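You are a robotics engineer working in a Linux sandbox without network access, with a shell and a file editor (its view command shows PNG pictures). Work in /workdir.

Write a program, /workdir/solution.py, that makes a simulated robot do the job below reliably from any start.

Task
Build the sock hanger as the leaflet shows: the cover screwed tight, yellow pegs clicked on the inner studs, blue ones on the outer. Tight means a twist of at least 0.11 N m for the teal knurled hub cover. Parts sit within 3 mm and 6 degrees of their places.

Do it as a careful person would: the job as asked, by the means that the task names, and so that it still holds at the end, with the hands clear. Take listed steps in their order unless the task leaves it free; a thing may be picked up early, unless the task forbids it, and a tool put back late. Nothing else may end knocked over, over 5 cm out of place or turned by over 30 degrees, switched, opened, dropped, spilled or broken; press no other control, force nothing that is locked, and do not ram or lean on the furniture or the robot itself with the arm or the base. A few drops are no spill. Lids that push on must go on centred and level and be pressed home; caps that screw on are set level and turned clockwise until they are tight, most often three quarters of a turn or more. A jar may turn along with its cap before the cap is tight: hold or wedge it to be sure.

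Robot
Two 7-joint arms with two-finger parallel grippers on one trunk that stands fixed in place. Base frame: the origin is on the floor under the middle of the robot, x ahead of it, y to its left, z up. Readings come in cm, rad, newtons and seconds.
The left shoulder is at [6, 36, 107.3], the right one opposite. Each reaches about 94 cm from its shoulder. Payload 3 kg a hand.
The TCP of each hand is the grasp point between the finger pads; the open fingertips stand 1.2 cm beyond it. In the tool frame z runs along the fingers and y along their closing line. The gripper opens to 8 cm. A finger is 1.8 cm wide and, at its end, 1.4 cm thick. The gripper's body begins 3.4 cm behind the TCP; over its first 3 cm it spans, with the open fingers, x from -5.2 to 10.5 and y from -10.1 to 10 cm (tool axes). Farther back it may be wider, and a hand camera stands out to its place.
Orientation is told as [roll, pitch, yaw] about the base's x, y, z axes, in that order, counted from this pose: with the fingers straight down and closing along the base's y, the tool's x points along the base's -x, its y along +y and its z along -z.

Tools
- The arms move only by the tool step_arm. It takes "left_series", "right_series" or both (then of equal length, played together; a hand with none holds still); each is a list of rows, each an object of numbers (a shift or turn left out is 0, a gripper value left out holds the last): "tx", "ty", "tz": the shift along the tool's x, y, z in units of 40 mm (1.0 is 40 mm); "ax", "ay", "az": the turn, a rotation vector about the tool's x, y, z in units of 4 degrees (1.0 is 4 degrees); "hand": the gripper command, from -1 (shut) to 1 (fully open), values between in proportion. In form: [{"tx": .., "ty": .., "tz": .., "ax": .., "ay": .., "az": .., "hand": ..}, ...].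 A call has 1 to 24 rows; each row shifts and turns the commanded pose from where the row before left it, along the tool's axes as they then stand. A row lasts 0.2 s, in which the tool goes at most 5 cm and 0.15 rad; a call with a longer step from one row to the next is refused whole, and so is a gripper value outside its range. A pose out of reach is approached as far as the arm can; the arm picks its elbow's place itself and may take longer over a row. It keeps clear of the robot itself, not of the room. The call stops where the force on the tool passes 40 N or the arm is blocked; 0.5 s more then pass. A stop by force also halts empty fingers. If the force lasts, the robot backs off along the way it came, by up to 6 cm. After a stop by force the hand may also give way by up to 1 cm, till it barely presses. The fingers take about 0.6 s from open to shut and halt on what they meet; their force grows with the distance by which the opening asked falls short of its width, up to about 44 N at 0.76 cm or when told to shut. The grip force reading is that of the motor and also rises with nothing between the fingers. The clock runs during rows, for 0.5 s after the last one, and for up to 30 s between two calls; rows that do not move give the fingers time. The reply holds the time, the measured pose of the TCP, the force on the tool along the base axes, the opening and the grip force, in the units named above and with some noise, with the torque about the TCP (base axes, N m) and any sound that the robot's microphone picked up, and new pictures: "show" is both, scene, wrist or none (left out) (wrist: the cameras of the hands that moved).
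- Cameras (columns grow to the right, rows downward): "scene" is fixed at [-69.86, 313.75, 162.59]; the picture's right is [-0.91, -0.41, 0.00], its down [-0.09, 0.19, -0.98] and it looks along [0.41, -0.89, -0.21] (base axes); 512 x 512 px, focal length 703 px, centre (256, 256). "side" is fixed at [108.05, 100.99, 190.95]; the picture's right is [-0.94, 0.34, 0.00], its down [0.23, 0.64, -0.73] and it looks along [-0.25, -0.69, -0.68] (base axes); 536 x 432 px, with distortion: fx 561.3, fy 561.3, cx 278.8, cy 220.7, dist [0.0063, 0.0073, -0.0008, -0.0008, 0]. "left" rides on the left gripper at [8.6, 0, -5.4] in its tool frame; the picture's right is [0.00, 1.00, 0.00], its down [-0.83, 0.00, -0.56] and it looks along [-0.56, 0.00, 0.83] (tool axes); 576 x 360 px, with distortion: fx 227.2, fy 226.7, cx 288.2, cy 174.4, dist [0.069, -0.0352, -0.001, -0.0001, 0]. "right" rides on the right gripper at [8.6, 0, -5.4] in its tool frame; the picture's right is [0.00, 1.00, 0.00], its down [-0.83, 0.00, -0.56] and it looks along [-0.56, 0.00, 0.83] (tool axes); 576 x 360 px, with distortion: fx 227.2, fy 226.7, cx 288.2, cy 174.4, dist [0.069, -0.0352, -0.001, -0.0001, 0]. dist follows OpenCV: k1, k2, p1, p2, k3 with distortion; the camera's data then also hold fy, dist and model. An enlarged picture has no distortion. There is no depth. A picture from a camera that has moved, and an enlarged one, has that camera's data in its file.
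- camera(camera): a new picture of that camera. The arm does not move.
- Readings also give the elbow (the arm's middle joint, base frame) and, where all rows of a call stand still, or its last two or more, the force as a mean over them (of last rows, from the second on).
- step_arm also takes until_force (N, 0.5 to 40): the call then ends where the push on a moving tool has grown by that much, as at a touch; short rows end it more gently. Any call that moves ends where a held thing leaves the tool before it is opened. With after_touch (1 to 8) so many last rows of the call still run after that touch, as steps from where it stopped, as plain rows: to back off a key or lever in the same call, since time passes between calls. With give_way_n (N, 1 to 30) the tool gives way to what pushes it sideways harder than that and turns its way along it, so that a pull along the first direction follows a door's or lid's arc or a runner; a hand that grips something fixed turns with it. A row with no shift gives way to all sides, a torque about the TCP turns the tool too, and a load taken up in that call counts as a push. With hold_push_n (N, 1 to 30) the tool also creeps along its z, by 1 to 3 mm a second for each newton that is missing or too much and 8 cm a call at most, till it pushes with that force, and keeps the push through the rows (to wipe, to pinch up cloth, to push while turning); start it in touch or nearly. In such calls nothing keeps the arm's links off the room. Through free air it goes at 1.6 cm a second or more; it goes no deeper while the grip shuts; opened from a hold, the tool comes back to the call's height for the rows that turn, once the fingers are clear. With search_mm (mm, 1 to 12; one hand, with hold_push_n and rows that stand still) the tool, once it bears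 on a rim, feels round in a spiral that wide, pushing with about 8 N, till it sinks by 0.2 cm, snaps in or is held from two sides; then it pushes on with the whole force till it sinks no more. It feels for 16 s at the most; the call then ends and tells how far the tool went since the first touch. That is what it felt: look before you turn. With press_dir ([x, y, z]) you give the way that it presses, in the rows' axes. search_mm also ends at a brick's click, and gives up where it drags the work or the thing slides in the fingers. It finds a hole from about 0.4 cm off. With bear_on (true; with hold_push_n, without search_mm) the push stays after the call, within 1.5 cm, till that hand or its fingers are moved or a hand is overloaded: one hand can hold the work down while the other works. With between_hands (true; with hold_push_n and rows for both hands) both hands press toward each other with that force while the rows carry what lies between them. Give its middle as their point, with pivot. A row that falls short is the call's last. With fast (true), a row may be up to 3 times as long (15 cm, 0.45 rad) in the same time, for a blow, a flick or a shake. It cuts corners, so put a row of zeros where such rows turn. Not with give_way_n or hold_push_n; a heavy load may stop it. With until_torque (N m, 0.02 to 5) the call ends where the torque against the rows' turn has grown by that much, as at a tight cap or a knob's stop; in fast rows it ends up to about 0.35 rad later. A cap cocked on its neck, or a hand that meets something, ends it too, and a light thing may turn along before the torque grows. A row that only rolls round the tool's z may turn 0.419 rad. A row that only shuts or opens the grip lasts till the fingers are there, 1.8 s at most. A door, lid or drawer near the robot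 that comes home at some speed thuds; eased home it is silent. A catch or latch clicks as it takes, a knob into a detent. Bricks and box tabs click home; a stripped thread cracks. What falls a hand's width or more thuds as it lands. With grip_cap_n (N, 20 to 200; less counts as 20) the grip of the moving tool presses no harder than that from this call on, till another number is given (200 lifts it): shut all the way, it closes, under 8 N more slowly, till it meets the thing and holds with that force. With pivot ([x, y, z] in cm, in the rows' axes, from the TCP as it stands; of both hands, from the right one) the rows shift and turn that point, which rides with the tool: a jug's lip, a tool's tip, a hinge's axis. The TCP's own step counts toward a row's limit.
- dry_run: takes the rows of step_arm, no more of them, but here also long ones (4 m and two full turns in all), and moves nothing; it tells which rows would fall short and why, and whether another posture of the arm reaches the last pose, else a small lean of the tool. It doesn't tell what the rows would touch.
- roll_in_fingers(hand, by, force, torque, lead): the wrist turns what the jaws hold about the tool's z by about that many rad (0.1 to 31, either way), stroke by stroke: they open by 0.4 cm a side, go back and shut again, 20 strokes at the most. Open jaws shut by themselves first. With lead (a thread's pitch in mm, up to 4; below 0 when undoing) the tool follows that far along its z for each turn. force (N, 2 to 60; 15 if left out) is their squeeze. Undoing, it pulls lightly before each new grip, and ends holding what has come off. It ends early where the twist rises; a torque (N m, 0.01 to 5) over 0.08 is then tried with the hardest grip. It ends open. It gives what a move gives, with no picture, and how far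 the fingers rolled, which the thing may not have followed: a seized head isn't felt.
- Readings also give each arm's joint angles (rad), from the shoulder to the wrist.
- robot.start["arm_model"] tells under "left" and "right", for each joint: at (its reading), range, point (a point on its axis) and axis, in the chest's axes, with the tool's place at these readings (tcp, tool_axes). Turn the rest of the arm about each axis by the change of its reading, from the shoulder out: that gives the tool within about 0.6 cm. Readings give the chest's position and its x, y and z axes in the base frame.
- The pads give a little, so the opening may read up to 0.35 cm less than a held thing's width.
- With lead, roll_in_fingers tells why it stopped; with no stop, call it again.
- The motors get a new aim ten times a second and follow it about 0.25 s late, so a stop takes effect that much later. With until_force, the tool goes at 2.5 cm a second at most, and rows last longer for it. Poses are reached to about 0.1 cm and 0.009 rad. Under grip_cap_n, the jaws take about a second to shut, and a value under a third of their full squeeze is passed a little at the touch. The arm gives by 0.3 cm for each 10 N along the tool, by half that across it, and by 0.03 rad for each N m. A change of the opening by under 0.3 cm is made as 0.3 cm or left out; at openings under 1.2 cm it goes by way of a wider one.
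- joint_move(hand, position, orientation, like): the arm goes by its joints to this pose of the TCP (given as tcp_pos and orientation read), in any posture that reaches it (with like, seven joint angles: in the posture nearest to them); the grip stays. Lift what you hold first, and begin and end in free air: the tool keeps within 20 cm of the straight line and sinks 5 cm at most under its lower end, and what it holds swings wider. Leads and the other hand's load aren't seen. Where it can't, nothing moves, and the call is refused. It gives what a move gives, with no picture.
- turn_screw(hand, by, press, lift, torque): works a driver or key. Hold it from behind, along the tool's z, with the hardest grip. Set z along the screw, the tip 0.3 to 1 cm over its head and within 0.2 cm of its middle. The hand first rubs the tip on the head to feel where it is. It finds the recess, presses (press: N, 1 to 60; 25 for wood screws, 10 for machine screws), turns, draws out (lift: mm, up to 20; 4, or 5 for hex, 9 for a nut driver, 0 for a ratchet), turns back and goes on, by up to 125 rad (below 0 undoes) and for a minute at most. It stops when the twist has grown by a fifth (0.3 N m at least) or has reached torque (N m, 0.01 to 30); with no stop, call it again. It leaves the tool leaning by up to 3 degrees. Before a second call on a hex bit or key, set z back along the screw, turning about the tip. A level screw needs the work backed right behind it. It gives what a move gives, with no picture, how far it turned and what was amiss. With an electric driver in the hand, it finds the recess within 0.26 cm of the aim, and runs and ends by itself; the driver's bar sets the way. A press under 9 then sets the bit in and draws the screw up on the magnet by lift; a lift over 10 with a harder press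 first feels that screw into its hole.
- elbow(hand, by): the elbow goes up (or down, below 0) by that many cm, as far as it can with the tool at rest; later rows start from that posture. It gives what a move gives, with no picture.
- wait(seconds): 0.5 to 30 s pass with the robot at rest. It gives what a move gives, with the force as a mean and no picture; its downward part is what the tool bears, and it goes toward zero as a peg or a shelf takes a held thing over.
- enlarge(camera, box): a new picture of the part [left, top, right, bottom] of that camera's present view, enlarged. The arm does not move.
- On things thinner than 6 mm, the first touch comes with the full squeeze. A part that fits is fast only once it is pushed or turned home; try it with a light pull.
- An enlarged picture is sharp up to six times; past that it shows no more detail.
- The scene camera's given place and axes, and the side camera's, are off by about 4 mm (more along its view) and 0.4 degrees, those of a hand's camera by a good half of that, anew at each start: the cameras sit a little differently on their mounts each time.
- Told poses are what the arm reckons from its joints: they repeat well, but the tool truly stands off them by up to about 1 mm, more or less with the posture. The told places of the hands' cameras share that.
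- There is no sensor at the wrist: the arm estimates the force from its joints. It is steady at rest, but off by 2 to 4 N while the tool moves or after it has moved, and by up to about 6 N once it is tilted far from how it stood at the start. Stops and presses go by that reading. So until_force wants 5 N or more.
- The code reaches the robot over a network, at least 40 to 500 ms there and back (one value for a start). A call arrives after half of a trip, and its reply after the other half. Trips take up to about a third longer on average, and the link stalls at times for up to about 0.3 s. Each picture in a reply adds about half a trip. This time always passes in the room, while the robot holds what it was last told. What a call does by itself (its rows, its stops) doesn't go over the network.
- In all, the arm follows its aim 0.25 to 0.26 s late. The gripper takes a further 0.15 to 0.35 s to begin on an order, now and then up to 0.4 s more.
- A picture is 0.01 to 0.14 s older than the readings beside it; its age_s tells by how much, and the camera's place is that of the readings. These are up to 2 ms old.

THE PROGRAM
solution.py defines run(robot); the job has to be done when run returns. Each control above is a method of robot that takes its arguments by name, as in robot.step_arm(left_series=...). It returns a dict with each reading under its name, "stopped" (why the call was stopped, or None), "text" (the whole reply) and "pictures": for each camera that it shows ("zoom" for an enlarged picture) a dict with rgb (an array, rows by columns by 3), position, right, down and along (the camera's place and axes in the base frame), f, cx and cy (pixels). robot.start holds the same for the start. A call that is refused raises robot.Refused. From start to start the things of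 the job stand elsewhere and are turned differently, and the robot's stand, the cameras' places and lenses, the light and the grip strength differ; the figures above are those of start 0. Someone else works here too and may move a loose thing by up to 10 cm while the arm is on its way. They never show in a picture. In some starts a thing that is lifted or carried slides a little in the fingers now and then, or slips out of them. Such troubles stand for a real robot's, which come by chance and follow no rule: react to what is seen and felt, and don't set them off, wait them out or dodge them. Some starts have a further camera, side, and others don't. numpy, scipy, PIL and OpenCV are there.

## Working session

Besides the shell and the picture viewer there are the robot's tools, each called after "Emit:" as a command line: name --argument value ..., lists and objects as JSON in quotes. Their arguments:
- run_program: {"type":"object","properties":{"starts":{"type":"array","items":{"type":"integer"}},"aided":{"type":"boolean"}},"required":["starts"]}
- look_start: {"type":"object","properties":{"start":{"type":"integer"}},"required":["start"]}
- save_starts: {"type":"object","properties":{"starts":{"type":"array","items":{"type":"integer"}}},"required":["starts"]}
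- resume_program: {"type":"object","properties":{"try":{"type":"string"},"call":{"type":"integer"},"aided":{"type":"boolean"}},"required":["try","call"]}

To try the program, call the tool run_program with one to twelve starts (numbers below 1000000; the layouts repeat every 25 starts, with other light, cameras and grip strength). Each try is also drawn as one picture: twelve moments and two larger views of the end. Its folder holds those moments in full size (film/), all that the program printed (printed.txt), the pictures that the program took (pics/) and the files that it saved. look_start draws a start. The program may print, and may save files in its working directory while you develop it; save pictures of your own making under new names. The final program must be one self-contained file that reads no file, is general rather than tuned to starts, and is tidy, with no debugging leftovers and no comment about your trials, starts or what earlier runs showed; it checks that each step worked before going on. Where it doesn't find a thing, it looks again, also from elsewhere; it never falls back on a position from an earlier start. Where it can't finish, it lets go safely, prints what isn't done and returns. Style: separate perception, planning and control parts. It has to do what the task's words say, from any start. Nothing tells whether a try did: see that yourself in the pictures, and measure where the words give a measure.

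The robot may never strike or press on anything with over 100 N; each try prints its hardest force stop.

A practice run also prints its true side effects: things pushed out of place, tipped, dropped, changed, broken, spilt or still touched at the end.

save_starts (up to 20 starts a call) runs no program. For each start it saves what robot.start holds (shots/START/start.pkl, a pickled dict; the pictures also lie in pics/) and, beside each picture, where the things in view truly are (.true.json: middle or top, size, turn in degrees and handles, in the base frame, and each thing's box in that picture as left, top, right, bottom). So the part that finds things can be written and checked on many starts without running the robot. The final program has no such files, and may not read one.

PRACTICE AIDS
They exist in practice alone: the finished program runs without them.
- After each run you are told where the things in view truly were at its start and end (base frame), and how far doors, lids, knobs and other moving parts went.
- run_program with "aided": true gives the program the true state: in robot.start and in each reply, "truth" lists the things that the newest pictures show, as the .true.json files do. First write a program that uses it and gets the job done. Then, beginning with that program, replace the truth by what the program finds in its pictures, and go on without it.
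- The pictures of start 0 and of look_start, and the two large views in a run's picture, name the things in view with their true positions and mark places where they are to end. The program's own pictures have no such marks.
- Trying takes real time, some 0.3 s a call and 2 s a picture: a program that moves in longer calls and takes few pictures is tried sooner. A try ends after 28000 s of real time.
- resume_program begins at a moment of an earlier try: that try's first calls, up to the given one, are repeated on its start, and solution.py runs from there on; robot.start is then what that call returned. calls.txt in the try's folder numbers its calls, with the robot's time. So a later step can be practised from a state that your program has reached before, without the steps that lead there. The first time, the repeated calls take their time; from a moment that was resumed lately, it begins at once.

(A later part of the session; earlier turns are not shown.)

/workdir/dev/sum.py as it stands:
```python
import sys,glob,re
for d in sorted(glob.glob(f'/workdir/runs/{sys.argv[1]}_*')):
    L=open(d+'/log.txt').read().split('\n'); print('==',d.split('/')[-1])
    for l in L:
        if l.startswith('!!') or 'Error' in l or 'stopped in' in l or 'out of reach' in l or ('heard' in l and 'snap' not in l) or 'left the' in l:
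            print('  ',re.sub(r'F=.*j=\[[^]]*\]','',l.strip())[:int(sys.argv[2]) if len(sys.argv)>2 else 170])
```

Emit:
run_program --starts '[300,301,302,304,305,306,308,309,310,311,313,314]'

```text
start 300: the program ran to its end; ended at 827 s after 429 calls; force stops 0; side effects: none; picture: runs/020_start300/film.png
truly, at the start (base frame, cm): teal hanger hub middle [77.4, 3.6, 75.3], turned -72.0 degrees; white hanger arm middle [62.2, 22.3, 75.1], turned -91.0 degrees; white hanger arm middle [66.2, 24.1, 75.1], turned -82.0 degrees; white hanger arm middle [71.2, 25.5, 75.1], turned -82.0 degrees; white hanger arm middle [75.8, 24.6, 75.1], turned -97.0 degrees; white hanger arm middle [91.2, 29.2, 75.1], turned -103.0 degrees; white hanger arm middle [84.1, 30.8, 75.1], turned -79.0 degrees; teal knurled hub cover middle [59.2, -28.6, 75.0], turned -84.0 degrees; yellow hanger peg middle [70.8, -27.6, 78.0], turned -62.0 degrees; yellow hanger peg middle [82.6, -38.3, 78.0], turned -62.0 degrees; yellow hanger peg middle [75.4, -36.5, 78.0], turned -62.0 degrees; yellow hanger peg middle [78.0, -29.5, 78.0], turned -62.0 degrees; yellow hanger peg middle [82.8, -26.9, 78.0], turned -62.0 degrees; yellow hanger peg middle [85.2, -31.3, 78.0], turned -62.0 degrees; blue hanger peg middle [73.1, -32.1, 78.0], turned -62.0 degrees; blue hanger peg middle [77.8, -40.9, 78.0], turned -62.0 degrees
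truly, at the end (base frame, cm): teal hanger hub middle [64.2, -0.9, 75.3], turned 130.0 degrees; white hanger arm middle [61.8, 8.9, 75.1], turned 131.0 degrees; white hanger arm middle [70.4, 10.6, 75.1], turned 74.0 degrees; white hanger arm middle [58.9, 0.4, 75.1], turned -169.0 degrees; white hanger arm middle [65.0, -6.5, 75.1], turned -106.0 degrees; white hanger arm middle [73.7, -4.6, 75.1], turned -46.0 degrees; white hanger arm middle [76.5, 4.0, 75.1], turned 14.0 degrees; teal knurled hub cover middle [67.7, 2.0, 76.4], turned -98.0 degrees; yellow hanger peg middle [65.1, -6.3, 78.6], turned -107.0 degrees; yellow hanger peg middle [61.9, 8.7, 78.6], turned -50.0 degrees; yellow hanger peg middle [59.1, 0.5, 78.6], turned 12.0 degrees; yellow hanger peg middle [70.4, 10.5, 78.6], turned -107.0 degrees; yellow hanger peg middle [73.6, -4.5, 78.6], turned -48.0 degrees; yellow hanger peg middle [76.3, 3.9, 78.6], turned -167.0 degrees; blue hanger peg middle [81.9, 5.4, 78.6], turned -166.0 degrees; blue hanger peg middle [58.1, 13.1, 78.6], turned -49.0 degrees

start 301: the program ran to its end; ended at 710 s after 448 calls; force stops 0; side effects: none; picture: runs/020_start301/film.png
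truly, at the start (base frame, cm): teal hanger hub middle [73.0, 1.2, 75.3], turned -71.0 degrees; white hanger arm middle [58.4, 32.1, 75.1], turned -90.0 degrees; white hanger arm middle [66.9, 30.7, 75.1], turned -86.0 degrees; white hanger arm middle [70.9, 32.3, 75.1], turned -89.0 degrees; white hanger arm middle [74.7, 26.9, 75.1], turned -92.0 degrees; white hanger arm middle [79.7, 31.7, 75.1], turned -97.0 degrees; white hanger arm middle [88.4, 17.4, 75.1], turned -76.0 degrees; teal knurled hub cover middle [60.8, -23.4, 75.0], turned -73.0 degrees; yellow hanger peg middle [74.5, -11.9, 78.0], turned -90.0 degrees; yellow hanger peg middle [79.9, -26.9, 78.0], turned -90.0 degrees; yellow hanger peg middle [74.4, -21.9, 78.0], turned -90.0 degrees; yellow hanger peg middle [79.9, -16.9, 78.0], turned -90.0 degrees; yellow hanger peg middle [85.4, -17.0, 78.0], turned -90.0 degrees; yellow hanger peg middle [85.4, -22.0, 78.0], turned -90.0 degrees; blue hanger peg middle [74.4, -16.9, 78.0], turned -90.0 degrees; blue hanger peg middle [74.4, -26.9, 78.0], turned -90.0 degrees
truly, at the end (base frame, cm): teal hanger hub middle [63.5, 5.9, 75.3], turned 117.0 degrees; white hanger arm middle [76.6, 7.9, 75.1], turned 1.0 degrees; white hanger arm middle [72.2, 15.7, 75.1], turned 60.0 degrees; white hanger arm middle [58.6, 8.1, 75.1], turned -179.0 degrees; white hanger arm middle [63.5, 16.0, 75.1], turned 117.0 degrees; white hanger arm middle [62.9, 0.4, 75.1], turned -121.0 degrees; white hanger arm middle [72.0, 0.2, 75.1], turned -59.0 degrees; teal knurled hub cover middle [67.6, 8.0, 76.4], turned -103.0 degrees; yellow hanger peg middle [58.8, 8.1, 78.6], turned 180.0 degrees; yellow hanger peg middle [63.0, 0.5, 78.6], turned -121.0 degrees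; yellow hanger peg middle [63.6, 15.8, 78.6], turned -62.0 degrees; yellow hanger peg middle [72.1, 15.6, 78.6], turned -120.0 degrees; yellow hanger peg middle [76.4, 7.9, 78.6], turned 180.0 degrees; yellow hanger peg middle [71.9, 0.3, 78.6], turned -59.0 degrees; blue hanger peg middle [60.9, 21.0, 78.6], turned 118.0 degrees; blue hanger peg middle [53.0, 8.0, 78.6], turned -180.0 degrees

start 302: the program ran to its end; ended at 1443 s after 840 calls; force stops 0; side effects: none; picture: runs/020_start302/film.png
truly, at the start (base frame, cm): teal hanger hub middle [70.1, -2.1, 75.3], turned -113.0 degrees; white hanger arm middle [62.1, 31.4, 75.1], turned -89.0 degrees; white hanger arm middle [60.4, 15.6, 75.1], turned -86.0 degrees; white hanger arm middle [71.8, 24.0, 75.1], turned -87.0 degrees; white hanger arm middle [76.5, 27.8, 75.1], turned -84.0 degrees; white hanger arm middle [91.3, 22.4, 75.1], turned -75.0 degrees; white hanger arm middle [80.9, 21.8, 75.1], turned -86.0 degrees; teal knurled hub cover middle [61.8, -22.5, 75.0], turned -67.0 degrees; yellow hanger peg middle [73.6, -24.4, 78.0], turned -90.0 degrees; yellow hanger peg middle [79.0, -39.4, 78.0], turned -90.0 degrees; yellow hanger peg middle [73.6, -34.4, 78.0], turned -90.0 degrees; yellow hanger peg middle [79.1, -29.4, 78.0], turned -90.0 degrees; yellow hanger peg middle [84.6, -29.5, 78.0], turned -90.0 degrees; yellow hanger peg middle [84.6, -34.5, 78.0], turned -90.0 degrees; blue hanger peg middle [73.6, -29.4, 78.0], turned -90.0 degrees; blue hanger peg middle [73.5, -39.4, 78.0], turned -90.0 degrees
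truly, at the end (base frame, cm): teal hanger hub middle [62.8, 1.8, 75.3], turned 88.0 degrees; white hanger arm middle [75.3, -2.9, 75.1], turned -29.0 degrees; white hanger arm middle [67.7, 10.6, 75.1], turned 88.0 degrees; white hanger arm middle [75.3, 6.2, 75.1], turned 31.0 degrees; white hanger arm middle [59.7, -2.9, 75.1], turned -148.0 degrees; white hanger arm middle [67.5, -7.3, 75.1], turned -88.0 degrees; white hanger arm middle [59.8, 6.3, 75.1], turned 149.0 degrees; teal knurled hub cover middle [67.4, 1.6, 76.4], turned -123.0 degrees; yellow hanger peg middle [59.9, -2.8, 78.6], turned -149.0 degrees; yellow hanger peg middle [67.7, 10.4, 78.6], turned -91.0 degrees; yellow hanger peg middle [67.5, -7.1, 78.6], turned -87.0 degrees; yellow hanger peg middle [60.0, 6.2, 78.6], turned -30.0 degrees; yellow hanger peg middle [75.1, -2.8, 78.6], turned -30.0 degrees; yellow hanger peg middle [75.1, 6.1, 78.6], turned -149.0 degrees; blue hanger peg middle [54.9, -5.9, 78.6], turned -148.0 degrees; blue hanger peg middle [55.0, 9.2, 78.6], turned -30.0 degrees

start 304: the program ran to its end; ended at 688 s after 425 calls; force stops 0; side effects: none; picture: runs/020_start304/film.png
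truly, at the start (base frame, cm): teal hanger hub middle [75.3, -6.0, 75.3], turned -80.0 degrees; white hanger arm middle [55.3, 26.0, 75.1], turned -84.0 degrees; white hanger arm middle [64.9, 29.7, 75.1], turned -94.0 degrees; white hanger arm middle [70.8, 21.5, 75.1], turned -88.0 degrees; white hanger arm middle [76.3, 25.6, 75.1], turned -95.0 degrees; white hanger arm middle [81.3, 32.0, 75.1], turned -87.0 degrees; white hanger arm middle [87.2, 21.2, 75.1], turned -98.0 degrees; teal knurled hub cover middle [63.2, -21.0, 75.0], turned -80.0 degrees; yellow hanger peg middle [77.8, -19.7, 78.0], turned -99.0 degrees; yellow hanger peg middle [80.9, -35.4, 78.0], turned -99.0 degrees; yellow hanger peg middle [76.3, -29.6, 78.0], turned -99.0 degrees; yellow hanger peg middle [82.5, -25.5, 78.0], turned -99.0 degrees; yellow hanger peg middle [87.9, -26.4, 78.0], turned -99.0 degrees; yellow hanger peg middle [87.1, -31.3, 78.0], turned -99.0 degrees; blue hanger peg middle [77.0, -24.7, 78.0], turned -99.0 degrees; blue hanger peg middle [75.5, -34.6, 78.0], turned -99.0 degrees
truly, at the end (base frame, cm): teal hanger hub middle [72.5, 4.0, 75.3], turned -70.0 degrees; white hanger arm middle [77.1, 1.2, 75.1], turned -6.0 degrees; white hanger arm middle [73.7, 9.5, 75.1], turned 53.0 degrees; white hanger arm middle [71.2, -6.1, 75.1], turned -70.0 degrees; white hanger arm middle [62.6, -4.7, 75.1], turned -126.0 degrees; white hanger arm middle [59.3, 3.6, 75.1], turned 174.0 degrees; white hanger arm middle [64.8, 10.7, 75.1], turned 113.0 degrees; teal knurled hub cover middle [68.1, 2.4, 76.4], turned 63.0 degrees; yellow hanger peg middle [62.7, -4.6, 78.6], turned 52.0 degrees; yellow hanger peg middle [73.6, 9.3, 78.6], turned 52.0 degrees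; yellow hanger peg middle [71.2, -5.9, 78.6], turned 111.0 degrees; yellow hanger peg middle [59.4, 3.6, 78.6], turned -7.0 degrees; yellow hanger peg middle [64.9, 10.5, 78.6], turned 111.0 degrees; blue hanger peg middle [73.1, -11.3, 78.6], turned -70.0 degrees; blue hanger peg middle [59.4, -9.3, 78.6], turned 53.0 degrees; blue hanger peg middle [53.7, 4.1, 78.6], turned -6.0 degrees

start 305: the program ran to its end; ended at 729 s after 468 calls; force stops 0; side effects: none; picture: runs/020_start305/film.png
truly, at the start (base frame, cm): teal hanger hub middle [79.1, -0.5, 75.3], turned -82.0 degrees; white hanger arm middle [57.6, 32.6, 75.1], turned -86.0 degrees; white hanger arm middle [64.0, 24.4, 75.1], turned -83.0 degrees; white hanger arm middle [71.6, 22.8, 75.1], turned -94.0 degrees; white hanger arm middle [76.5, 29.7, 75.1], turned -93.0 degrees; white hanger arm middle [90.4, 23.5, 75.1], turned -92.0 degrees; white hanger arm middle [83.0, 30.3, 75.1], turned -89.0 degrees; teal knurled hub cover middle [60.5, -30.1, 75.0], turned -82.0 degrees; yellow hanger peg middle [70.7, -19.7, 78.0], turned -51.0 degrees; yellow hanger peg middle [84.4, -28.0, 78.0], turned -51.0 degrees; yellow hanger peg middle [77.0, -27.5, 78.0], turned -51.0 degrees; yellow hanger peg middle [78.1, -20.2, 78.0], turned -51.0 degrees; yellow hanger peg middle [82.4, -16.7, 78.0], turned -51.0 degrees; yellow hanger peg middle [85.6, -20.6, 78.0], turned -51.0 degrees; blue hanger peg middle [73.9, -23.6, 78.0], turned -51.0 degrees; blue hanger peg middle [80.1, -31.4, 78.0], turned -51.0 degrees
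truly, at the end (base frame, cm): teal hanger hub middle [66.8, 8.7, 75.3], turned 7.0 degrees; white hanger arm middle [61.8, 11.2, 75.1], turned 129.0 degrees; white hanger arm middle [76.3, 5.3, 75.1], turned 7.0 degrees; white hanger arm middle [73.1, -2.8, 75.1], turned -49.0 degrees; white hanger arm middle [70.6, 12.6, 75.1], turned 71.0 degrees; white hanger arm middle [58.5, 2.7, 75.1], turned -169.0 degrees; white hanger arm middle [64.2, -4.3, 75.1], turned -110.0 degrees; teal knurled hub cover middle [67.4, 4.2, 76.4], turned 139.0 degrees; yellow hanger peg middle [61.9, 11.0, 78.6], turned 127.0 degrees; yellow hanger peg middle [58.8, 2.8, 78.6], turned -170.0 degrees; yellow hanger peg middle [76.1, 5.2, 78.6], turned -174.0 degrees; yellow hanger peg middle [70.5, 12.4, 78.6], turned -110.0 degrees; yellow hanger peg middle [73.0, -2.7, 78.6], turned 130.0 degrees; yellow hanger peg middle [64.2, -4.1, 78.6], turned -112.0 degrees; blue hanger peg middle [81.9, 5.9, 78.6], turned 7.0 degrees; blue hanger peg middle [58.2, 15.5, 78.6], turned -50.0 degrees

start 306: the program ran to its end; ended at 834 s after 491 calls; force stops 0; side effects: none; picture: runs/020_start306/film.png
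truly, at the start (base frame, cm): teal hanger hub middle [76.1, -2.9, 75.3], turned -120.0 degrees; white hanger arm middle [57.3, 22.3, 75.1], turned -83.0 degrees; white hanger arm middle [63.6, 28.8, 75.1], turned -106.0 degrees; white hanger arm middle [69.7, 30.1, 75.1], turned -84.0 degrees; white hanger arm middle [75.5, 27.9, 75.1], turned -78.0 degrees; white hanger arm middle [80.8, 30.3, 75.1], turned -92.0 degrees; white hanger arm middle [85.5, 30.5, 75.1], turned -90.0 degrees; teal knurled hub cover middle [59.8, -23.1, 75.0], turned -58.0 degrees; yellow hanger peg middle [71.6, -26.2, 78.0], turned -82.0 degrees; yellow hanger peg middle [79.2, -40.3, 78.0], turned -82.0 degrees; yellow hanger peg middle [73.0, -36.1, 78.0], turned -82.0 degrees; yellow hanger peg middle [77.8, -30.4, 78.0], turned -82.0 degrees; yellow hanger peg middle [83.2, -29.6, 78.0], turned -82.0 degrees; yellow hanger peg middle [83.9, -34.6, 78.0], turned -82.0 degrees; blue hanger peg middle [72.3, -31.2, 78.0], turned -82.0 degrees; blue hanger peg middle [77.1, -25.4, 78.0], turned -82.0 degrees
truly, at the end (base frame, cm): teal hanger hub middle [74.4, 8.0, 75.3], turned -60.0 degrees; white hanger arm middle [74.8, -2.2, 75.1], turned -60.0 degrees; white hanger arm middle [74.9, 13.6, 75.1], turned 61.0 degrees; white hanger arm middle [79.3, 5.8, 75.1], turned 1.0 degrees; white hanger arm middle [66.1, -2.1, 75.1], turned -118.0 degrees; white hanger arm middle [66.1, 13.7, 75.1], turned 118.0 degrees; white hanger arm middle [61.4, 5.8, 75.1], turned 180.0 degrees; teal knurled hub cover middle [70.4, 5.7, 76.4], turned 116.0 degrees; yellow hanger peg middle [74.8, 13.4, 78.6], turned 60.0 degrees; yellow hanger peg middle [79.1, 5.8, 78.6], turned -179.0 degrees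; yellow hanger peg middle [74.7, -2.0, 78.6], turned 119.0 degrees; yellow hanger peg middle [66.1, 13.5, 78.6], turned 116.0 degrees; yellow hanger peg middle [66.2, -2.0, 78.6], turned 62.0 degrees; yellow hanger peg middle [61.6, 5.8, 78.6], turned -180.0 degrees; blue hanger peg middle [55.8, 5.8, 78.6], turned 180.0 degrees; blue hanger peg middle [77.6, 18.5, 78.6], turned -119.0 degrees

start 308: the program ran to its end; ended at 682 s after 438 calls; force stops 0; side effects: none; picture: runs/020_start308/film.png
truly, at the start (base frame, cm): teal hanger hub middle [72.7, 5.7, 75.3], turned -113.0 degrees; white hanger arm middle [57.2, 22.8, 75.1], turned -104.0 degrees; white hanger arm middle [63.0, 29.8, 75.1], turned -81.0 degrees; white hanger arm middle [69.8, 26.1, 75.1], turned -90.0 degrees; white hanger arm middle [74.4, 23.8, 75.1], turned -87.0 degrees; white hanger arm middle [79.5, 32.7, 75.1], turned -91.0 degrees; white hanger arm middle [84.7, 32.4, 75.1], turned -110.0 degrees; teal knurled hub cover middle [65.0, -14.9, 75.0], turned -70.0 degrees; yellow hanger peg middle [76.3, -23.7, 78.0], turned -90.0 degrees; yellow hanger peg middle [81.8, -38.7, 78.0], turned -90.0 degrees; yellow hanger peg middle [76.3, -33.7, 78.0], turned -90.0 degrees; yellow hanger peg middle [81.8, -28.7, 78.0], turned -90.0 degrees; yellow hanger peg middle [87.3, -28.6, 78.0], turned -90.0 degrees; yellow hanger peg middle [87.3, -33.6, 78.0], turned -90.0 degrees; blue hanger peg middle [76.3, -28.7, 78.0], turned -90.0 degrees; blue hanger peg middle [76.3, -38.7, 78.0], turned -90.0 degrees
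truly, at the end (base frame, cm): teal hanger hub middle [74.1, 8.3, 75.3], turned -70.0 degrees; white hanger arm middle [78.7, 5.5, 75.1], turned -6.0 degrees; white hanger arm middle [75.4, 13.8, 75.1], turned 53.0 degrees; white hanger arm middle [64.2, -0.3, 75.1], turned -127.0 degrees; white hanger arm middle [72.9, -1.7, 75.1], turned -70.0 degrees; white hanger arm middle [60.9, 8.0, 75.1], turned 174.0 degrees; white hanger arm middle [66.5, 15.1, 75.1], turned 113.0 degrees; teal knurled hub cover middle [69.8, 6.7, 76.4], turned 54.0 degrees; yellow hanger peg middle [75.2, 13.6, 78.6], turned 51.0 degrees; yellow hanger peg middle [64.3, -0.2, 78.6], turned 53.0 degrees; yellow hanger peg middle [66.5, 14.9, 78.6], turned 114.0 degrees; yellow hanger peg middle [61.1, 8.0, 78.6], turned 173.0 degrees; blue hanger peg middle [64.2, 20.2, 78.6], turned 114.0 degrees; blue hanger peg middle [55.3, 8.6, 78.6], turned 174.0 degrees; blue hanger peg middle [60.8, -4.8, 78.6], turned -127.0 degrees

start 309: the program ran to its end; ended at 700 s after 421 calls; force stops 1, the hardest at 40 N; side effects: none; picture: runs/020_start309/film.png
truly, at the start (base frame, cm): teal hanger hub middle [80.7, 5.1, 75.3], turned -111.0 degrees; white hanger arm middle [59.2, 16.7, 75.1], turned -72.0 degrees; white hanger arm middle [62.4, 32.4, 75.1], turned -81.0 degrees; white hanger arm middle [70.1, 31.0, 75.1], turned -98.0 degrees; white hanger arm middle [76.4, 28.4, 75.1], turned -87.0 degrees; white hanger arm middle [91.2, 27.0, 75.1], turned -77.0 degrees; white hanger arm middle [84.1, 28.8, 75.1], turned -87.0 degrees; teal knurled hub cover middle [60.2, -24.3, 75.0], turned -114.0 degrees; yellow hanger peg middle [72.3, -18.8, 78.0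], turned -76.0 degrees; yellow hanger peg middle [81.3, -31.9, 78.0], turned -76.0 degrees; yellow hanger peg middle [74.8, -28.5, 78.0], turned -76.0 degrees; yellow hanger peg middle [78.9, -22.2, 78.0], turned -76.0 degrees; yellow hanger peg middle [84.2, -20.9, 78.0], turned -76.0 degrees; yellow hanger peg middle [85.4, -25.7, 78.0], turned -76.0 degrees; blue hanger peg middle [73.5, -23.6, 78.0], turned -76.0 degrees; blue hanger peg middle [76.0, -33.3, 78.0], turned -76.0 degrees
truly, at the end (base frame, cm): teal hanger hub middle [74.3, 7.1, 75.3], turned -66.0 degrees; white hanger arm middle [73.6, -3.0, 75.1], turned -67.0 degrees; white hanger arm middle [79.1, 4.6, 75.1], turned -2.0 degrees; white hanger arm middle [75.2, 12.6, 75.1], turned 56.0 degrees; white hanger arm middle [65.1, -2.2, 75.1], turned -122.0 degrees; white hanger arm middle [61.1, 5.8, 75.1], turned 178.0 degrees; white hanger arm middle [66.2, 13.3, 75.1], turned 117.0 degrees; teal knurled hub cover middle [70.1, 5.2, 76.4], turned 44.0 degrees; yellow hanger peg middle [75.2, 12.4, 78.6], turned 54.0 degrees; yellow hanger peg middle [73.6, -2.8, 78.6], turned 111.0 degrees; yellow hanger peg middle [78.9, 4.6, 78.6], turned 176.0 degrees; yellow hanger peg middle [66.3, 13.1, 78.6], turned 118.0 degrees; yellow hanger peg middle [65.2, -2.1, 78.6], turned 58.0 degrees; yellow hanger peg middle [61.3, 5.8, 78.6], turned 177.0 degrees; blue hanger peg middle [84.7, 4.4, 78.6], turned 178.0 degrees; blue hanger peg middle [78.4, 17.2, 78.6], turned -124.0 degrees

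start 310: the program ran to its end; ended at 1441 s after 888 calls; force stops 0; side effects: none; picture: runs/020_start310/film.png
truly, at the start (base frame, cm): teal hanger hub middle [77.0, 2.8, 75.3], turned -69.0 degrees; white hanger arm middle [58.6, 31.9, 75.1], turned -123.0 degrees; white hanger arm middle [66.4, 28.0, 75.1], turned -83.0 degrees; white hanger arm middle [71.5, 24.1, 75.1], turned -95.0 degrees; white hanger arm middle [76.4, 30.3, 75.1], turned -92.0 degrees; white hanger arm middle [81.8, 31.4, 75.1], turned -92.0 degrees; white hanger arm middle [90.3, 20.0, 75.1], turned -88.0 degrees; teal knurled hub cover middle [68.1, -15.3, 75.0], turned -96.0 degrees; yellow hanger peg middle [73.6, -26.2, 78.0], turned -97.0 degrees; yellow hanger peg middle [77.4, -41.8, 78.0], turned -97.0 degrees; yellow hanger peg middle [72.5, -36.2, 78.0], turned -97.0 degrees; yellow hanger peg middle [78.5, -31.8, 78.0], turned -97.0 degrees; yellow hanger peg middle [84.0, -32.5, 78.0], turned -97.0 degrees; yellow hanger peg middle [83.4, -37.5, 78.0], turned -97.0 degrees; blue hanger peg middle [73.0, -31.2, 78.0], turned -97.0 degrees; blue hanger peg middle [71.9, -41.1, 78.0], turned -97.0 degrees
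truly, at the end (base frame, cm): teal hanger hub middle [65.2, 8.7, 75.3], turned 62.0 degrees; white hanger arm middle [60.3, 6.2, 75.1], turned -178.0 degrees; white hanger arm middle [78.3, 6.7, 75.1], turned 0.0 degrees; white hanger arm middle [73.8, 14.4, 75.1], turned 59.0 degrees; white hanger arm middle [64.5, 14.2, 75.1], turned 122.0 degrees; white hanger arm middle [74.0, -1.1, 75.1], turned -59.0 degrees; white hanger arm middle [65.1, -1.4, 75.1], turned -118.0 degrees; teal knurled hub cover middle [69.3, 6.6, 76.4], turned 175.0 degrees; yellow hanger peg middle [60.5, 6.2, 78.6], turned -179.0 degrees; yellow hanger peg middle [73.6, 14.2, 78.6], turned -119.0 degrees; yellow hanger peg middle [64.6, 14.0, 78.6], turned -59.0 degrees; yellow hanger peg middle [78.1, 6.7, 78.6], turned -180.0 degrees; yellow hanger peg middle [73.9, -0.9, 78.6], turned -59.0 degrees; yellow hanger peg middle [65.1, -1.2, 78.6], turned -119.0 degrees; blue hanger peg middle [62.4, -6.3, 78.6], turned -119.0 degrees; blue hanger peg middle [54.8, 5.9, 78.6], turned 2.0 degrees

start 311: the program ran to its end; ended at 771 s after 459 calls; force stops 0; side effects: none; picture: runs/020_start311/film.png
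truly, at the start (base frame, cm): teal hanger hub middle [76.7, 3.3, 75.3], turned -98.0 degrees; white hanger arm middle [58.0, 27.3, 75.1], turned -83.0 degrees; white hanger arm middle [62.0, 20.0, 75.1], turned -92.0 degrees; white hanger arm middle [68.8, 23.4, 75.1], turned -116.0 degrees; white hanger arm middle [75.2, 29.1, 75.1], turned -85.0 degrees; white hanger arm middle [90.0, 30.1, 75.1], turned -98.0 degrees; white hanger arm middle [82.4, 26.5, 75.1], turned -71.0 degrees; teal knurled hub cover middle [62.1, -30.6, 75.0], turned -95.0 degrees; yellow hanger peg middle [72.2, -22.5, 78.0], turned -59.0 degrees; yellow hanger peg middle [84.7, -32.4, 78.0], turned -59.0 degrees; yellow hanger peg middle [77.4, -31.0, 78.0], turned -59.0 degrees; yellow hanger peg middle [79.5, -23.9, 78.0], turned -59.0 degrees; yellow hanger peg middle [84.2, -21.0, 78.0], turned -59.0 degrees; yellow hanger peg middle [86.8, -25.3, 78.0], turned -59.0 degrees; blue hanger peg middle [74.8, -26.7, 78.0], turned -59.0 degrees; blue hanger peg middle [80.0, -35.3, 78.0], turned -59.0 degrees
truly, at the end (base frame, cm): teal hanger hub middle [63.0, 3.4, 75.3], turned 65.0 degrees; white hanger arm middle [70.8, 9.7, 75.1], turned 67.0 degrees; white hanger arm middle [61.7, 8.7, 75.1], turned 129.0 degrees; white hanger arm middle [76.1, 2.5, 75.1], turned 7.0 degrees; white hanger arm middle [58.1, 0.5, 75.1], turned -173.0 degrees; white hanger arm middle [63.6, -6.8, 75.1], turned -112.0 degrees; white hanger arm middle [72.5, -5.7, 75.1], turned -52.0 degrees; teal knurled hub cover middle [67.1, 1.5, 76.4], turned -177.0 degrees; yellow hanger peg middle [58.3, 0.5, 78.6], turned -173.0 degrees; yellow hanger peg middle [63.6, -6.6, 78.6], turned -113.0 degrees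; yellow hanger peg middle [70.7, 9.5, 78.6], turned -114.0 degrees; yellow hanger peg middle [75.9, 2.4, 78.6], turned -173.0 degrees; yellow hanger peg middle [61.8, 8.5, 78.6], turned -52.0 degrees; yellow hanger peg middle [72.3, -5.6, 78.6], turned 128.0 degrees; blue hanger peg middle [81.7, 3.2, 78.6], turned -172.0 degrees; blue hanger peg middle [72.9, 14.9, 78.6], turned -113.0 degrees

start 313: the program ran to its end; ended at 1493 s after 897 calls; force stops 0; side effects: none; picture: runs/020_start313/film.png
truly, at the start (base frame, cm): teal hanger hub middle [76.0, -3.2, 75.3], turned -119.0 degrees; white hanger arm middle [59.4, 24.7, 75.1], turned -111.0 degrees; white hanger arm middle [65.5, 15.2, 75.1], turned -84.0 degrees; white hanger arm middle [71.3, 28.4, 75.1], turned -89.0 degrees; white hanger arm middle [77.4, 16.5, 75.1], turned -88.0 degrees; white hanger arm middle [91.7, 30.4, 75.1], turned -101.0 degrees; white hanger arm middle [84.1, 30.3, 75.1], turned -120.0 degrees; teal knurled hub cover middle [58.1, -19.2, 75.0], turned -90.0 degrees; yellow hanger peg middle [72.3, -20.6, 78.0], turned -96.0 degrees; yellow hanger peg middle [76.3, -36.0, 78.0], turned -96.0 degrees; yellow hanger peg middle [71.3, -30.5, 78.0], turned -96.0 degrees; yellow hanger peg middle [77.2, -26.1, 78.0], turned -96.0 degrees; yellow hanger peg middle [82.7, -26.6, 78.0], turned -96.0 degrees; yellow hanger peg middle [82.2, -31.6, 78.0], turned -96.0 degrees; blue hanger peg middle [71.8, -25.5, 78.0], turned -96.0 degrees; blue hanger peg middle [70.8, -35.5, 78.0], turned -96.0 degrees
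truly, at the end (base frame, cm): teal hanger hub middle [70.8, 4.9, 75.3], turned -50.0 degrees; white hanger arm middle [76.1, 3.9, 75.1], turned 14.0 degrees; white hanger arm middle [73.3, -4.7, 75.1], turned -46.0 degrees; white hanger arm middle [70.4, 10.5, 75.1], turned 70.0 degrees; white hanger arm middle [64.5, -6.6, 75.1], turned -106.0 degrees; white hanger arm middle [58.4, 0.5, 75.1], turned -170.0 degrees; white hanger arm middle [61.2, 8.6, 75.1], turned 134.0 degrees; teal knurled hub cover middle [67.3, 2.0, 76.4], turned -172.0 degrees; yellow hanger peg middle [58.6, 0.5, 78.6], turned -170.0 degrees; yellow hanger peg middle [70.3, 10.3, 78.6], turned -109.0 degrees; yellow hanger peg middle [61.3, 8.4, 78.6], turned -48.0 degrees; yellow hanger peg middle [75.9, 3.8, 78.6], turned -166.0 degrees; yellow hanger peg middle [73.2, -4.6, 78.6], turned -46.0 degrees; yellow hanger peg middle [64.6, -6.4, 78.6], turned -108.0 degrees; blue hanger peg middle [72.3, 15.7, 78.6], turned -109.0 degrees; blue hanger peg middle [52.9, -0.5, 78.6], turned -170.0 degrees

start 314: the program ran to its end; ended at 1591 s after 842 calls; force stops 0; side effects: none; picture: runs/020_start314/film.png
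truly, at the start (base frame, cm): teal hanger hub middle [69.7, 1.5, 75.3], turned -81.0 degrees; white hanger arm middle [60.8, 23.0, 75.1], turned -105.0 degrees; white hanger arm middle [65.8, 19.6, 75.1], turned -92.0 degrees; white hanger arm middle [70.7, 32.0, 75.1], turned -95.0 degrees; white hanger arm middle [75.3, 22.3, 75.1], turned -98.0 degrees; white hanger arm middle [80.1, 19.5, 75.1], turned -90.0 degrees; white hanger arm middle [85.3, 21.5, 75.1], turned -73.0 degrees; teal knurled hub cover middle [61.1, -27.1, 75.0], turned -115.0 degrees; yellow hanger peg middle [72.6, -20.7, 78.0], turned -71.0 degrees; yellow hanger peg middle [82.7, -33.1, 78.0], turned -71.0 degrees; yellow hanger peg middle [75.8, -30.1, 78.0], turned -71.0 degrees; yellow hanger peg middle [79.4, -23.6, 78.0], turned -71.0 degrees; yellow hanger peg middle [84.6, -21.8, 78.0], turned -71.0 degrees; yellow hanger peg middle [86.2, -26.5, 78.0], turned -71.0 degrees; blue hanger peg middle [74.2, -25.4, 78.0], turned -71.0 degrees; blue hanger peg middle [77.5, -34.8, 78.0], turned -71.0 degrees
truly, at the end (base frame, cm): teal hanger hub middle [67.1, 6.7, 75.3], turned 7.0 degrees; white hanger arm middle [70.9, 10.5, 75.1], turned 70.0 degrees; white hanger arm middle [76.5, 3.6, 75.1], turned 10.0 degrees; white hanger arm middle [64.4, -6.2, 75.1], turned -110.0 degrees; white hanger arm middle [73.1, -5.1, 75.1], turned -53.0 degrees; white hanger arm middle [62.0, 9.2, 75.1], turned 130.0 degrees; white hanger arm middle [58.7, 0.9, 75.1], turned -171.0 degrees; teal knurled hub cover middle [67.6, 2.2, 76.4], turned 119.0 degrees; yellow hanger peg middle [76.3, 3.5, 78.6], turned -171.0 degrees; yellow hanger peg middle [58.9, 1.0, 78.6], turned -173.0 degrees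; yellow hanger peg middle [70.8, 10.3, 78.6], turned -109.0 degrees; yellow hanger peg middle [62.2, 9.0, 78.6], turned 129.0 degrees; yellow hanger peg middle [73.0, -4.9, 78.6], turned 127.0 degrees; yellow hanger peg middle [64.4, -6.0, 78.6], turned -112.0 degrees; blue hanger peg middle [58.4, 13.4, 78.6], turned 130.0 degrees; blue hanger peg middle [53.2, 0.1, 78.6], turned -171.0 degrees
```

```bash
cd /workdir; python3 dev/sum.py 020
```

```text
== 020_start300
   !! 56 None Starting over from what is done: the arm part is not where it was.
   !! 429 827.0 The sock hanger is built.
== 020_start301
   !! 448 709.7 The sock hanger is built.
== 020_start302
   121 t=198.1 l24 p=[74.72 16.8  77.53] a=[ 0.13 -0.  ]  stopped in row 13 (left hand): the held thing left the tool; the commanded pose is now the measured one
   !! 121 198.1 Starting over from what is done: the arm part is not in the jaws.
   374 t=611.5 r22 p=[ 78.8  -34.48  87.42] a=[-0.01 -0.1 ]  stopped in row 4 (right hand): the held thing left the tool; the commanded pose is now the measured one
   !! 374 611.5 Starting over from what is done: the blue part is not in the jaws.
   !! 451 None Starting over from what is done: no blue part is to be seen.
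   !! 487 None Starting over from what is done: no blue part is to be seen.
   !! 522 None Starting over from what is done: no blue part is to be seen.
   !! 558 None Starting over from what is done: no blue part is to be seen.
   !! 593 None Starting over from what is done: no blue part is to be seen.
   !! 629 None Starting over from what is done: no blue part is to be seen.
   !! 664 None Starting over from what is done: no blue part is to be seen.
   !! 699 None Starting over from what is done: no blue part is to be seen.
   !! 734 None Starting over from what is done: no blue part is to be seen.
   !! 769 None Starting over from what is done: no blue part is to be seen.
   !! 804 None Starting over from what is done: no blue part is to be seen.
   !! 839 None Starting over from what is done: no blue part is to be seen.
   !! 840 1442.7 Not done: blue pegs (1 missing), the last check (no blue part is to be seen).
== 020_start304
   !! 425 688.4 The sock hanger is built.
== 020_start305
   !! 39 None Starting over from what is done: the arm part is not where it was.
   69 t=121.9 l14 p=[69.52 26.71 79.04] a=[-1.82  0.  ]  stopped in row 4 (left hand): the held thing left the tool; the commanded pose is now the measured one
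   !! 69 121.9 Starting over from what is done: the arm part is not in the jaws.
   113 t=187.1 l18 p=[68.62 14.09 77.51] a=[-0.05  0.01]  stopped in row 13 (left hand): the held thing left the tool; the commanded pose is now the measured one
   !! 113 187.1 Starting over from what is done: the arm part is not in the jaws.
   !! 468 728.7 The sock hanger is built.
== 020_start306
   !! 23 None Starting over from what is done: the hub part is not where it was.
   !! 458 None Starting over from what is done: the blue part has shifted in the jaws.
   !! 491 834.4 The sock hanger is built.
== 020_start308
   182 t=321.2 r12 p=[70.13  6.54 77.06] a=[-3.09  0.01]  stopped in row 12 (right hand): the torque grew by the amount asked; the commanded pose is now the measured one
   !! 438 681.5 The sock hanger is built.
== 020_start309
   18 t=36.7 l1 p=[69.    5.02 76.57] a=[-3.13 -0.  ]  stopped in row 1 (left hand): the force on the tool passed its limit at 40 N (the readings are from after the stop); t
   !! 421 699.5 The sock hanger is built.
== 020_start310
   !! 99 None Starting over from what is done: the arm part is not where it was.
   381 t=596.0 r10 p=[ 71.63 -17.8   82.  ] a=[-0.28 -0.01]  stopped in row 6 (right hand): the held thing left the tool; the commanded pose is now the measured one
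   !! 381 596.0 Starting over from what is done: the blue part is not in the jaws.
   480 t=747.0 r24 p=[ 81.2  -38.27  87.26] a=[-0.07 -0.06]  stopped in row 6 (right hand): the held thing left the tool; the commanded pose is now the measured one
   !! 480 747.0 Starting over from what is done: the blue part is not in the jaws.
   !! 536 None Starting over from what is done: no blue part is to be seen.
   !! 572 None Starting over from what is done: no blue part is to be seen.
   !! 607 None Starting over from what is done: no blue part is to be seen.
   !! 642 None Starting over from what is done: no blue part is to be seen.
   !! 677 None Starting over from what is done: no blue part is to be seen.
   !! 712 None Starting over from what is done: no blue part is to be seen.
   !! 747 None Starting over from what is done: no blue part is to be seen.
   !! 782 None Starting over from what is done: no blue part is to be seen.
   !! 817 None Starting over from what is done: no blue part is to be seen.
   !! 852 None Starting over from what is done: no blue part is to be seen.
   !! 887 None Starting over from what is done: no blue part is to be seen.
   !! 888 1441.0 Not done: blue pegs (2 missing), the last check (no blue part is to be seen).
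== 020_start311
   126 t=212.5 l24 p=[75.69 21.76 77.59] a=[-0.41  0.  ]  stopped in row 12 (left hand): the held thing left the tool; the commanded pose is now the measured one
   !! 126 212.5 Starting over from what is done: the arm part is not in the jaws.
   !! 414 None Starting over from what is done: no part can be brought within reach.
   !! 459 771.1 The sock hanger is built.
== 020_start313
   !! 74 None Starting over from what is done: the hub part is not where it was.
   433 t=703.1 r10 p=[ 67.6  -19.85  82.2 ] a=[-0.32 -0.  ]  head pan, tilt: [-0.093, 0.658] | stopped in row 7 (right hand): the held thing left the tool; the commanded pos
   !! 433 703.1 Starting over from what is done: the blue part is not in the jaws.
   !! 509 None Starting over from what is done: no blue part is to be seen.
   !! 545 None Starting over from what is done: no blue part is to be seen.
   !! 580 None Starting over from what is done: no blue part is to be seen.
   !! 616 None Starting over from what is done: no blue part is to be seen.
   !! 651 None Starting over from what is done: no blue part is to be seen.
   !! 686 None Starting over from what is done: no blue part is to be seen.
   !! 721 None Starting over from what is done: no blue part is to be seen.
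   !! 756 None Starting over from what is done: no blue part is to be seen.
   !! 791 None Starting over from what is done: no blue part is to be seen.
   !! 826 None Starting over from what is done: no blue part is to be seen.
   !! 861 None Starting over from what is done: no blue part is to be seen.
   !! 896 None Starting over from what is done: no blue part is to be seen.
   !! 897 1493.4 Not done: blue pegs (2 missing), the last check (no blue part is to be seen).
== 020_start314
   !! 226 None Starting over from what is done: the arm part is not where it was.
   387 t=697.5 r22 p=[70.84 16.13 82.24] a=[2.87 0.45]  stopped in row 22 (right hand): the held thing left the tool; the commanded pose is now the measured one
   !! 387 697.5 Starting over from what is done: the blue part is not in the jaws.
   !! 455 None Starting over from what is done: no blue part is to be seen.
   !! 491 None Starting over from what is done: no blue part is to be seen.
   !! 526 None Starting over from what is done: no blue part is to be seen.
   !! 561 None Starting over from what is done: no blue part is to be seen.
   !! 596 None Starting over from what is done: no blue part is to be seen.
   !! 631 None Starting over from what is done: no blue part is to be seen.
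   !! 666 None Starting over from what is done: no blue part is to be seen.
   !! 701 None Starting over from what is done: no blue part is to be seen.
   !! 736 None Starting over from what is done: no blue part is to be seen.
   !! 771 None Starting over from what is done: no blue part is to be seen.
   !! 806 None Starting over from what is done: no blue part is to be seen.
   !! 841 None Starting over from what is done: no blue part is to be seen.
   !! 842 1591.0 Not done: blue pegs (1 missing), the last check (no blue part is to be seen).
```

```bash
cd /workdir; wc -l src/*.py; ls dev runs | head -100
```

```text
   15 src/00_head.py
   73 src/10_geometry.py
  119 src/20_shapes_core.py
  109 src/25_parts.py
   87 src/30_view.py
  125 src/35_fit.py
  207 src/40_survey.py
   67 src/42_bench.py
  296 src/45_plan.py
  163 src/50_control.py
  212 src/55_handling.py
  301 src/60_job.py
 1774 total
dev:
base.py
dbg.py
e1.py
e2.py
e3.py
e4.py
e5.py
e6.py
e7.py
e8.py
e9.py
fitpeg.py
geo.py
lib.py
mk.sh
mont.py
sk1.py
sum.py
t1.py
t2.py
t3.py
t4.py
t5.py

runs:
003_start0
004_start0
005_start0
006_start0
007_start0
007_start1
007_start2
008_start0
009_start0
010_start0
011_start0
012_start101
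012_start103
012_start104
012_start105
012_start108
012_start111
012_start115
012_start121
013_start0
014_start0
015_start0
016_start0
017_start0
018_start203
018_start207
018_start212
019_start212
020_start300
020_start301
020_start302
020_start304
020_start305
020_start306
020_start308
020_start309
020_start310
020_start311
020_start313
020_start314
```

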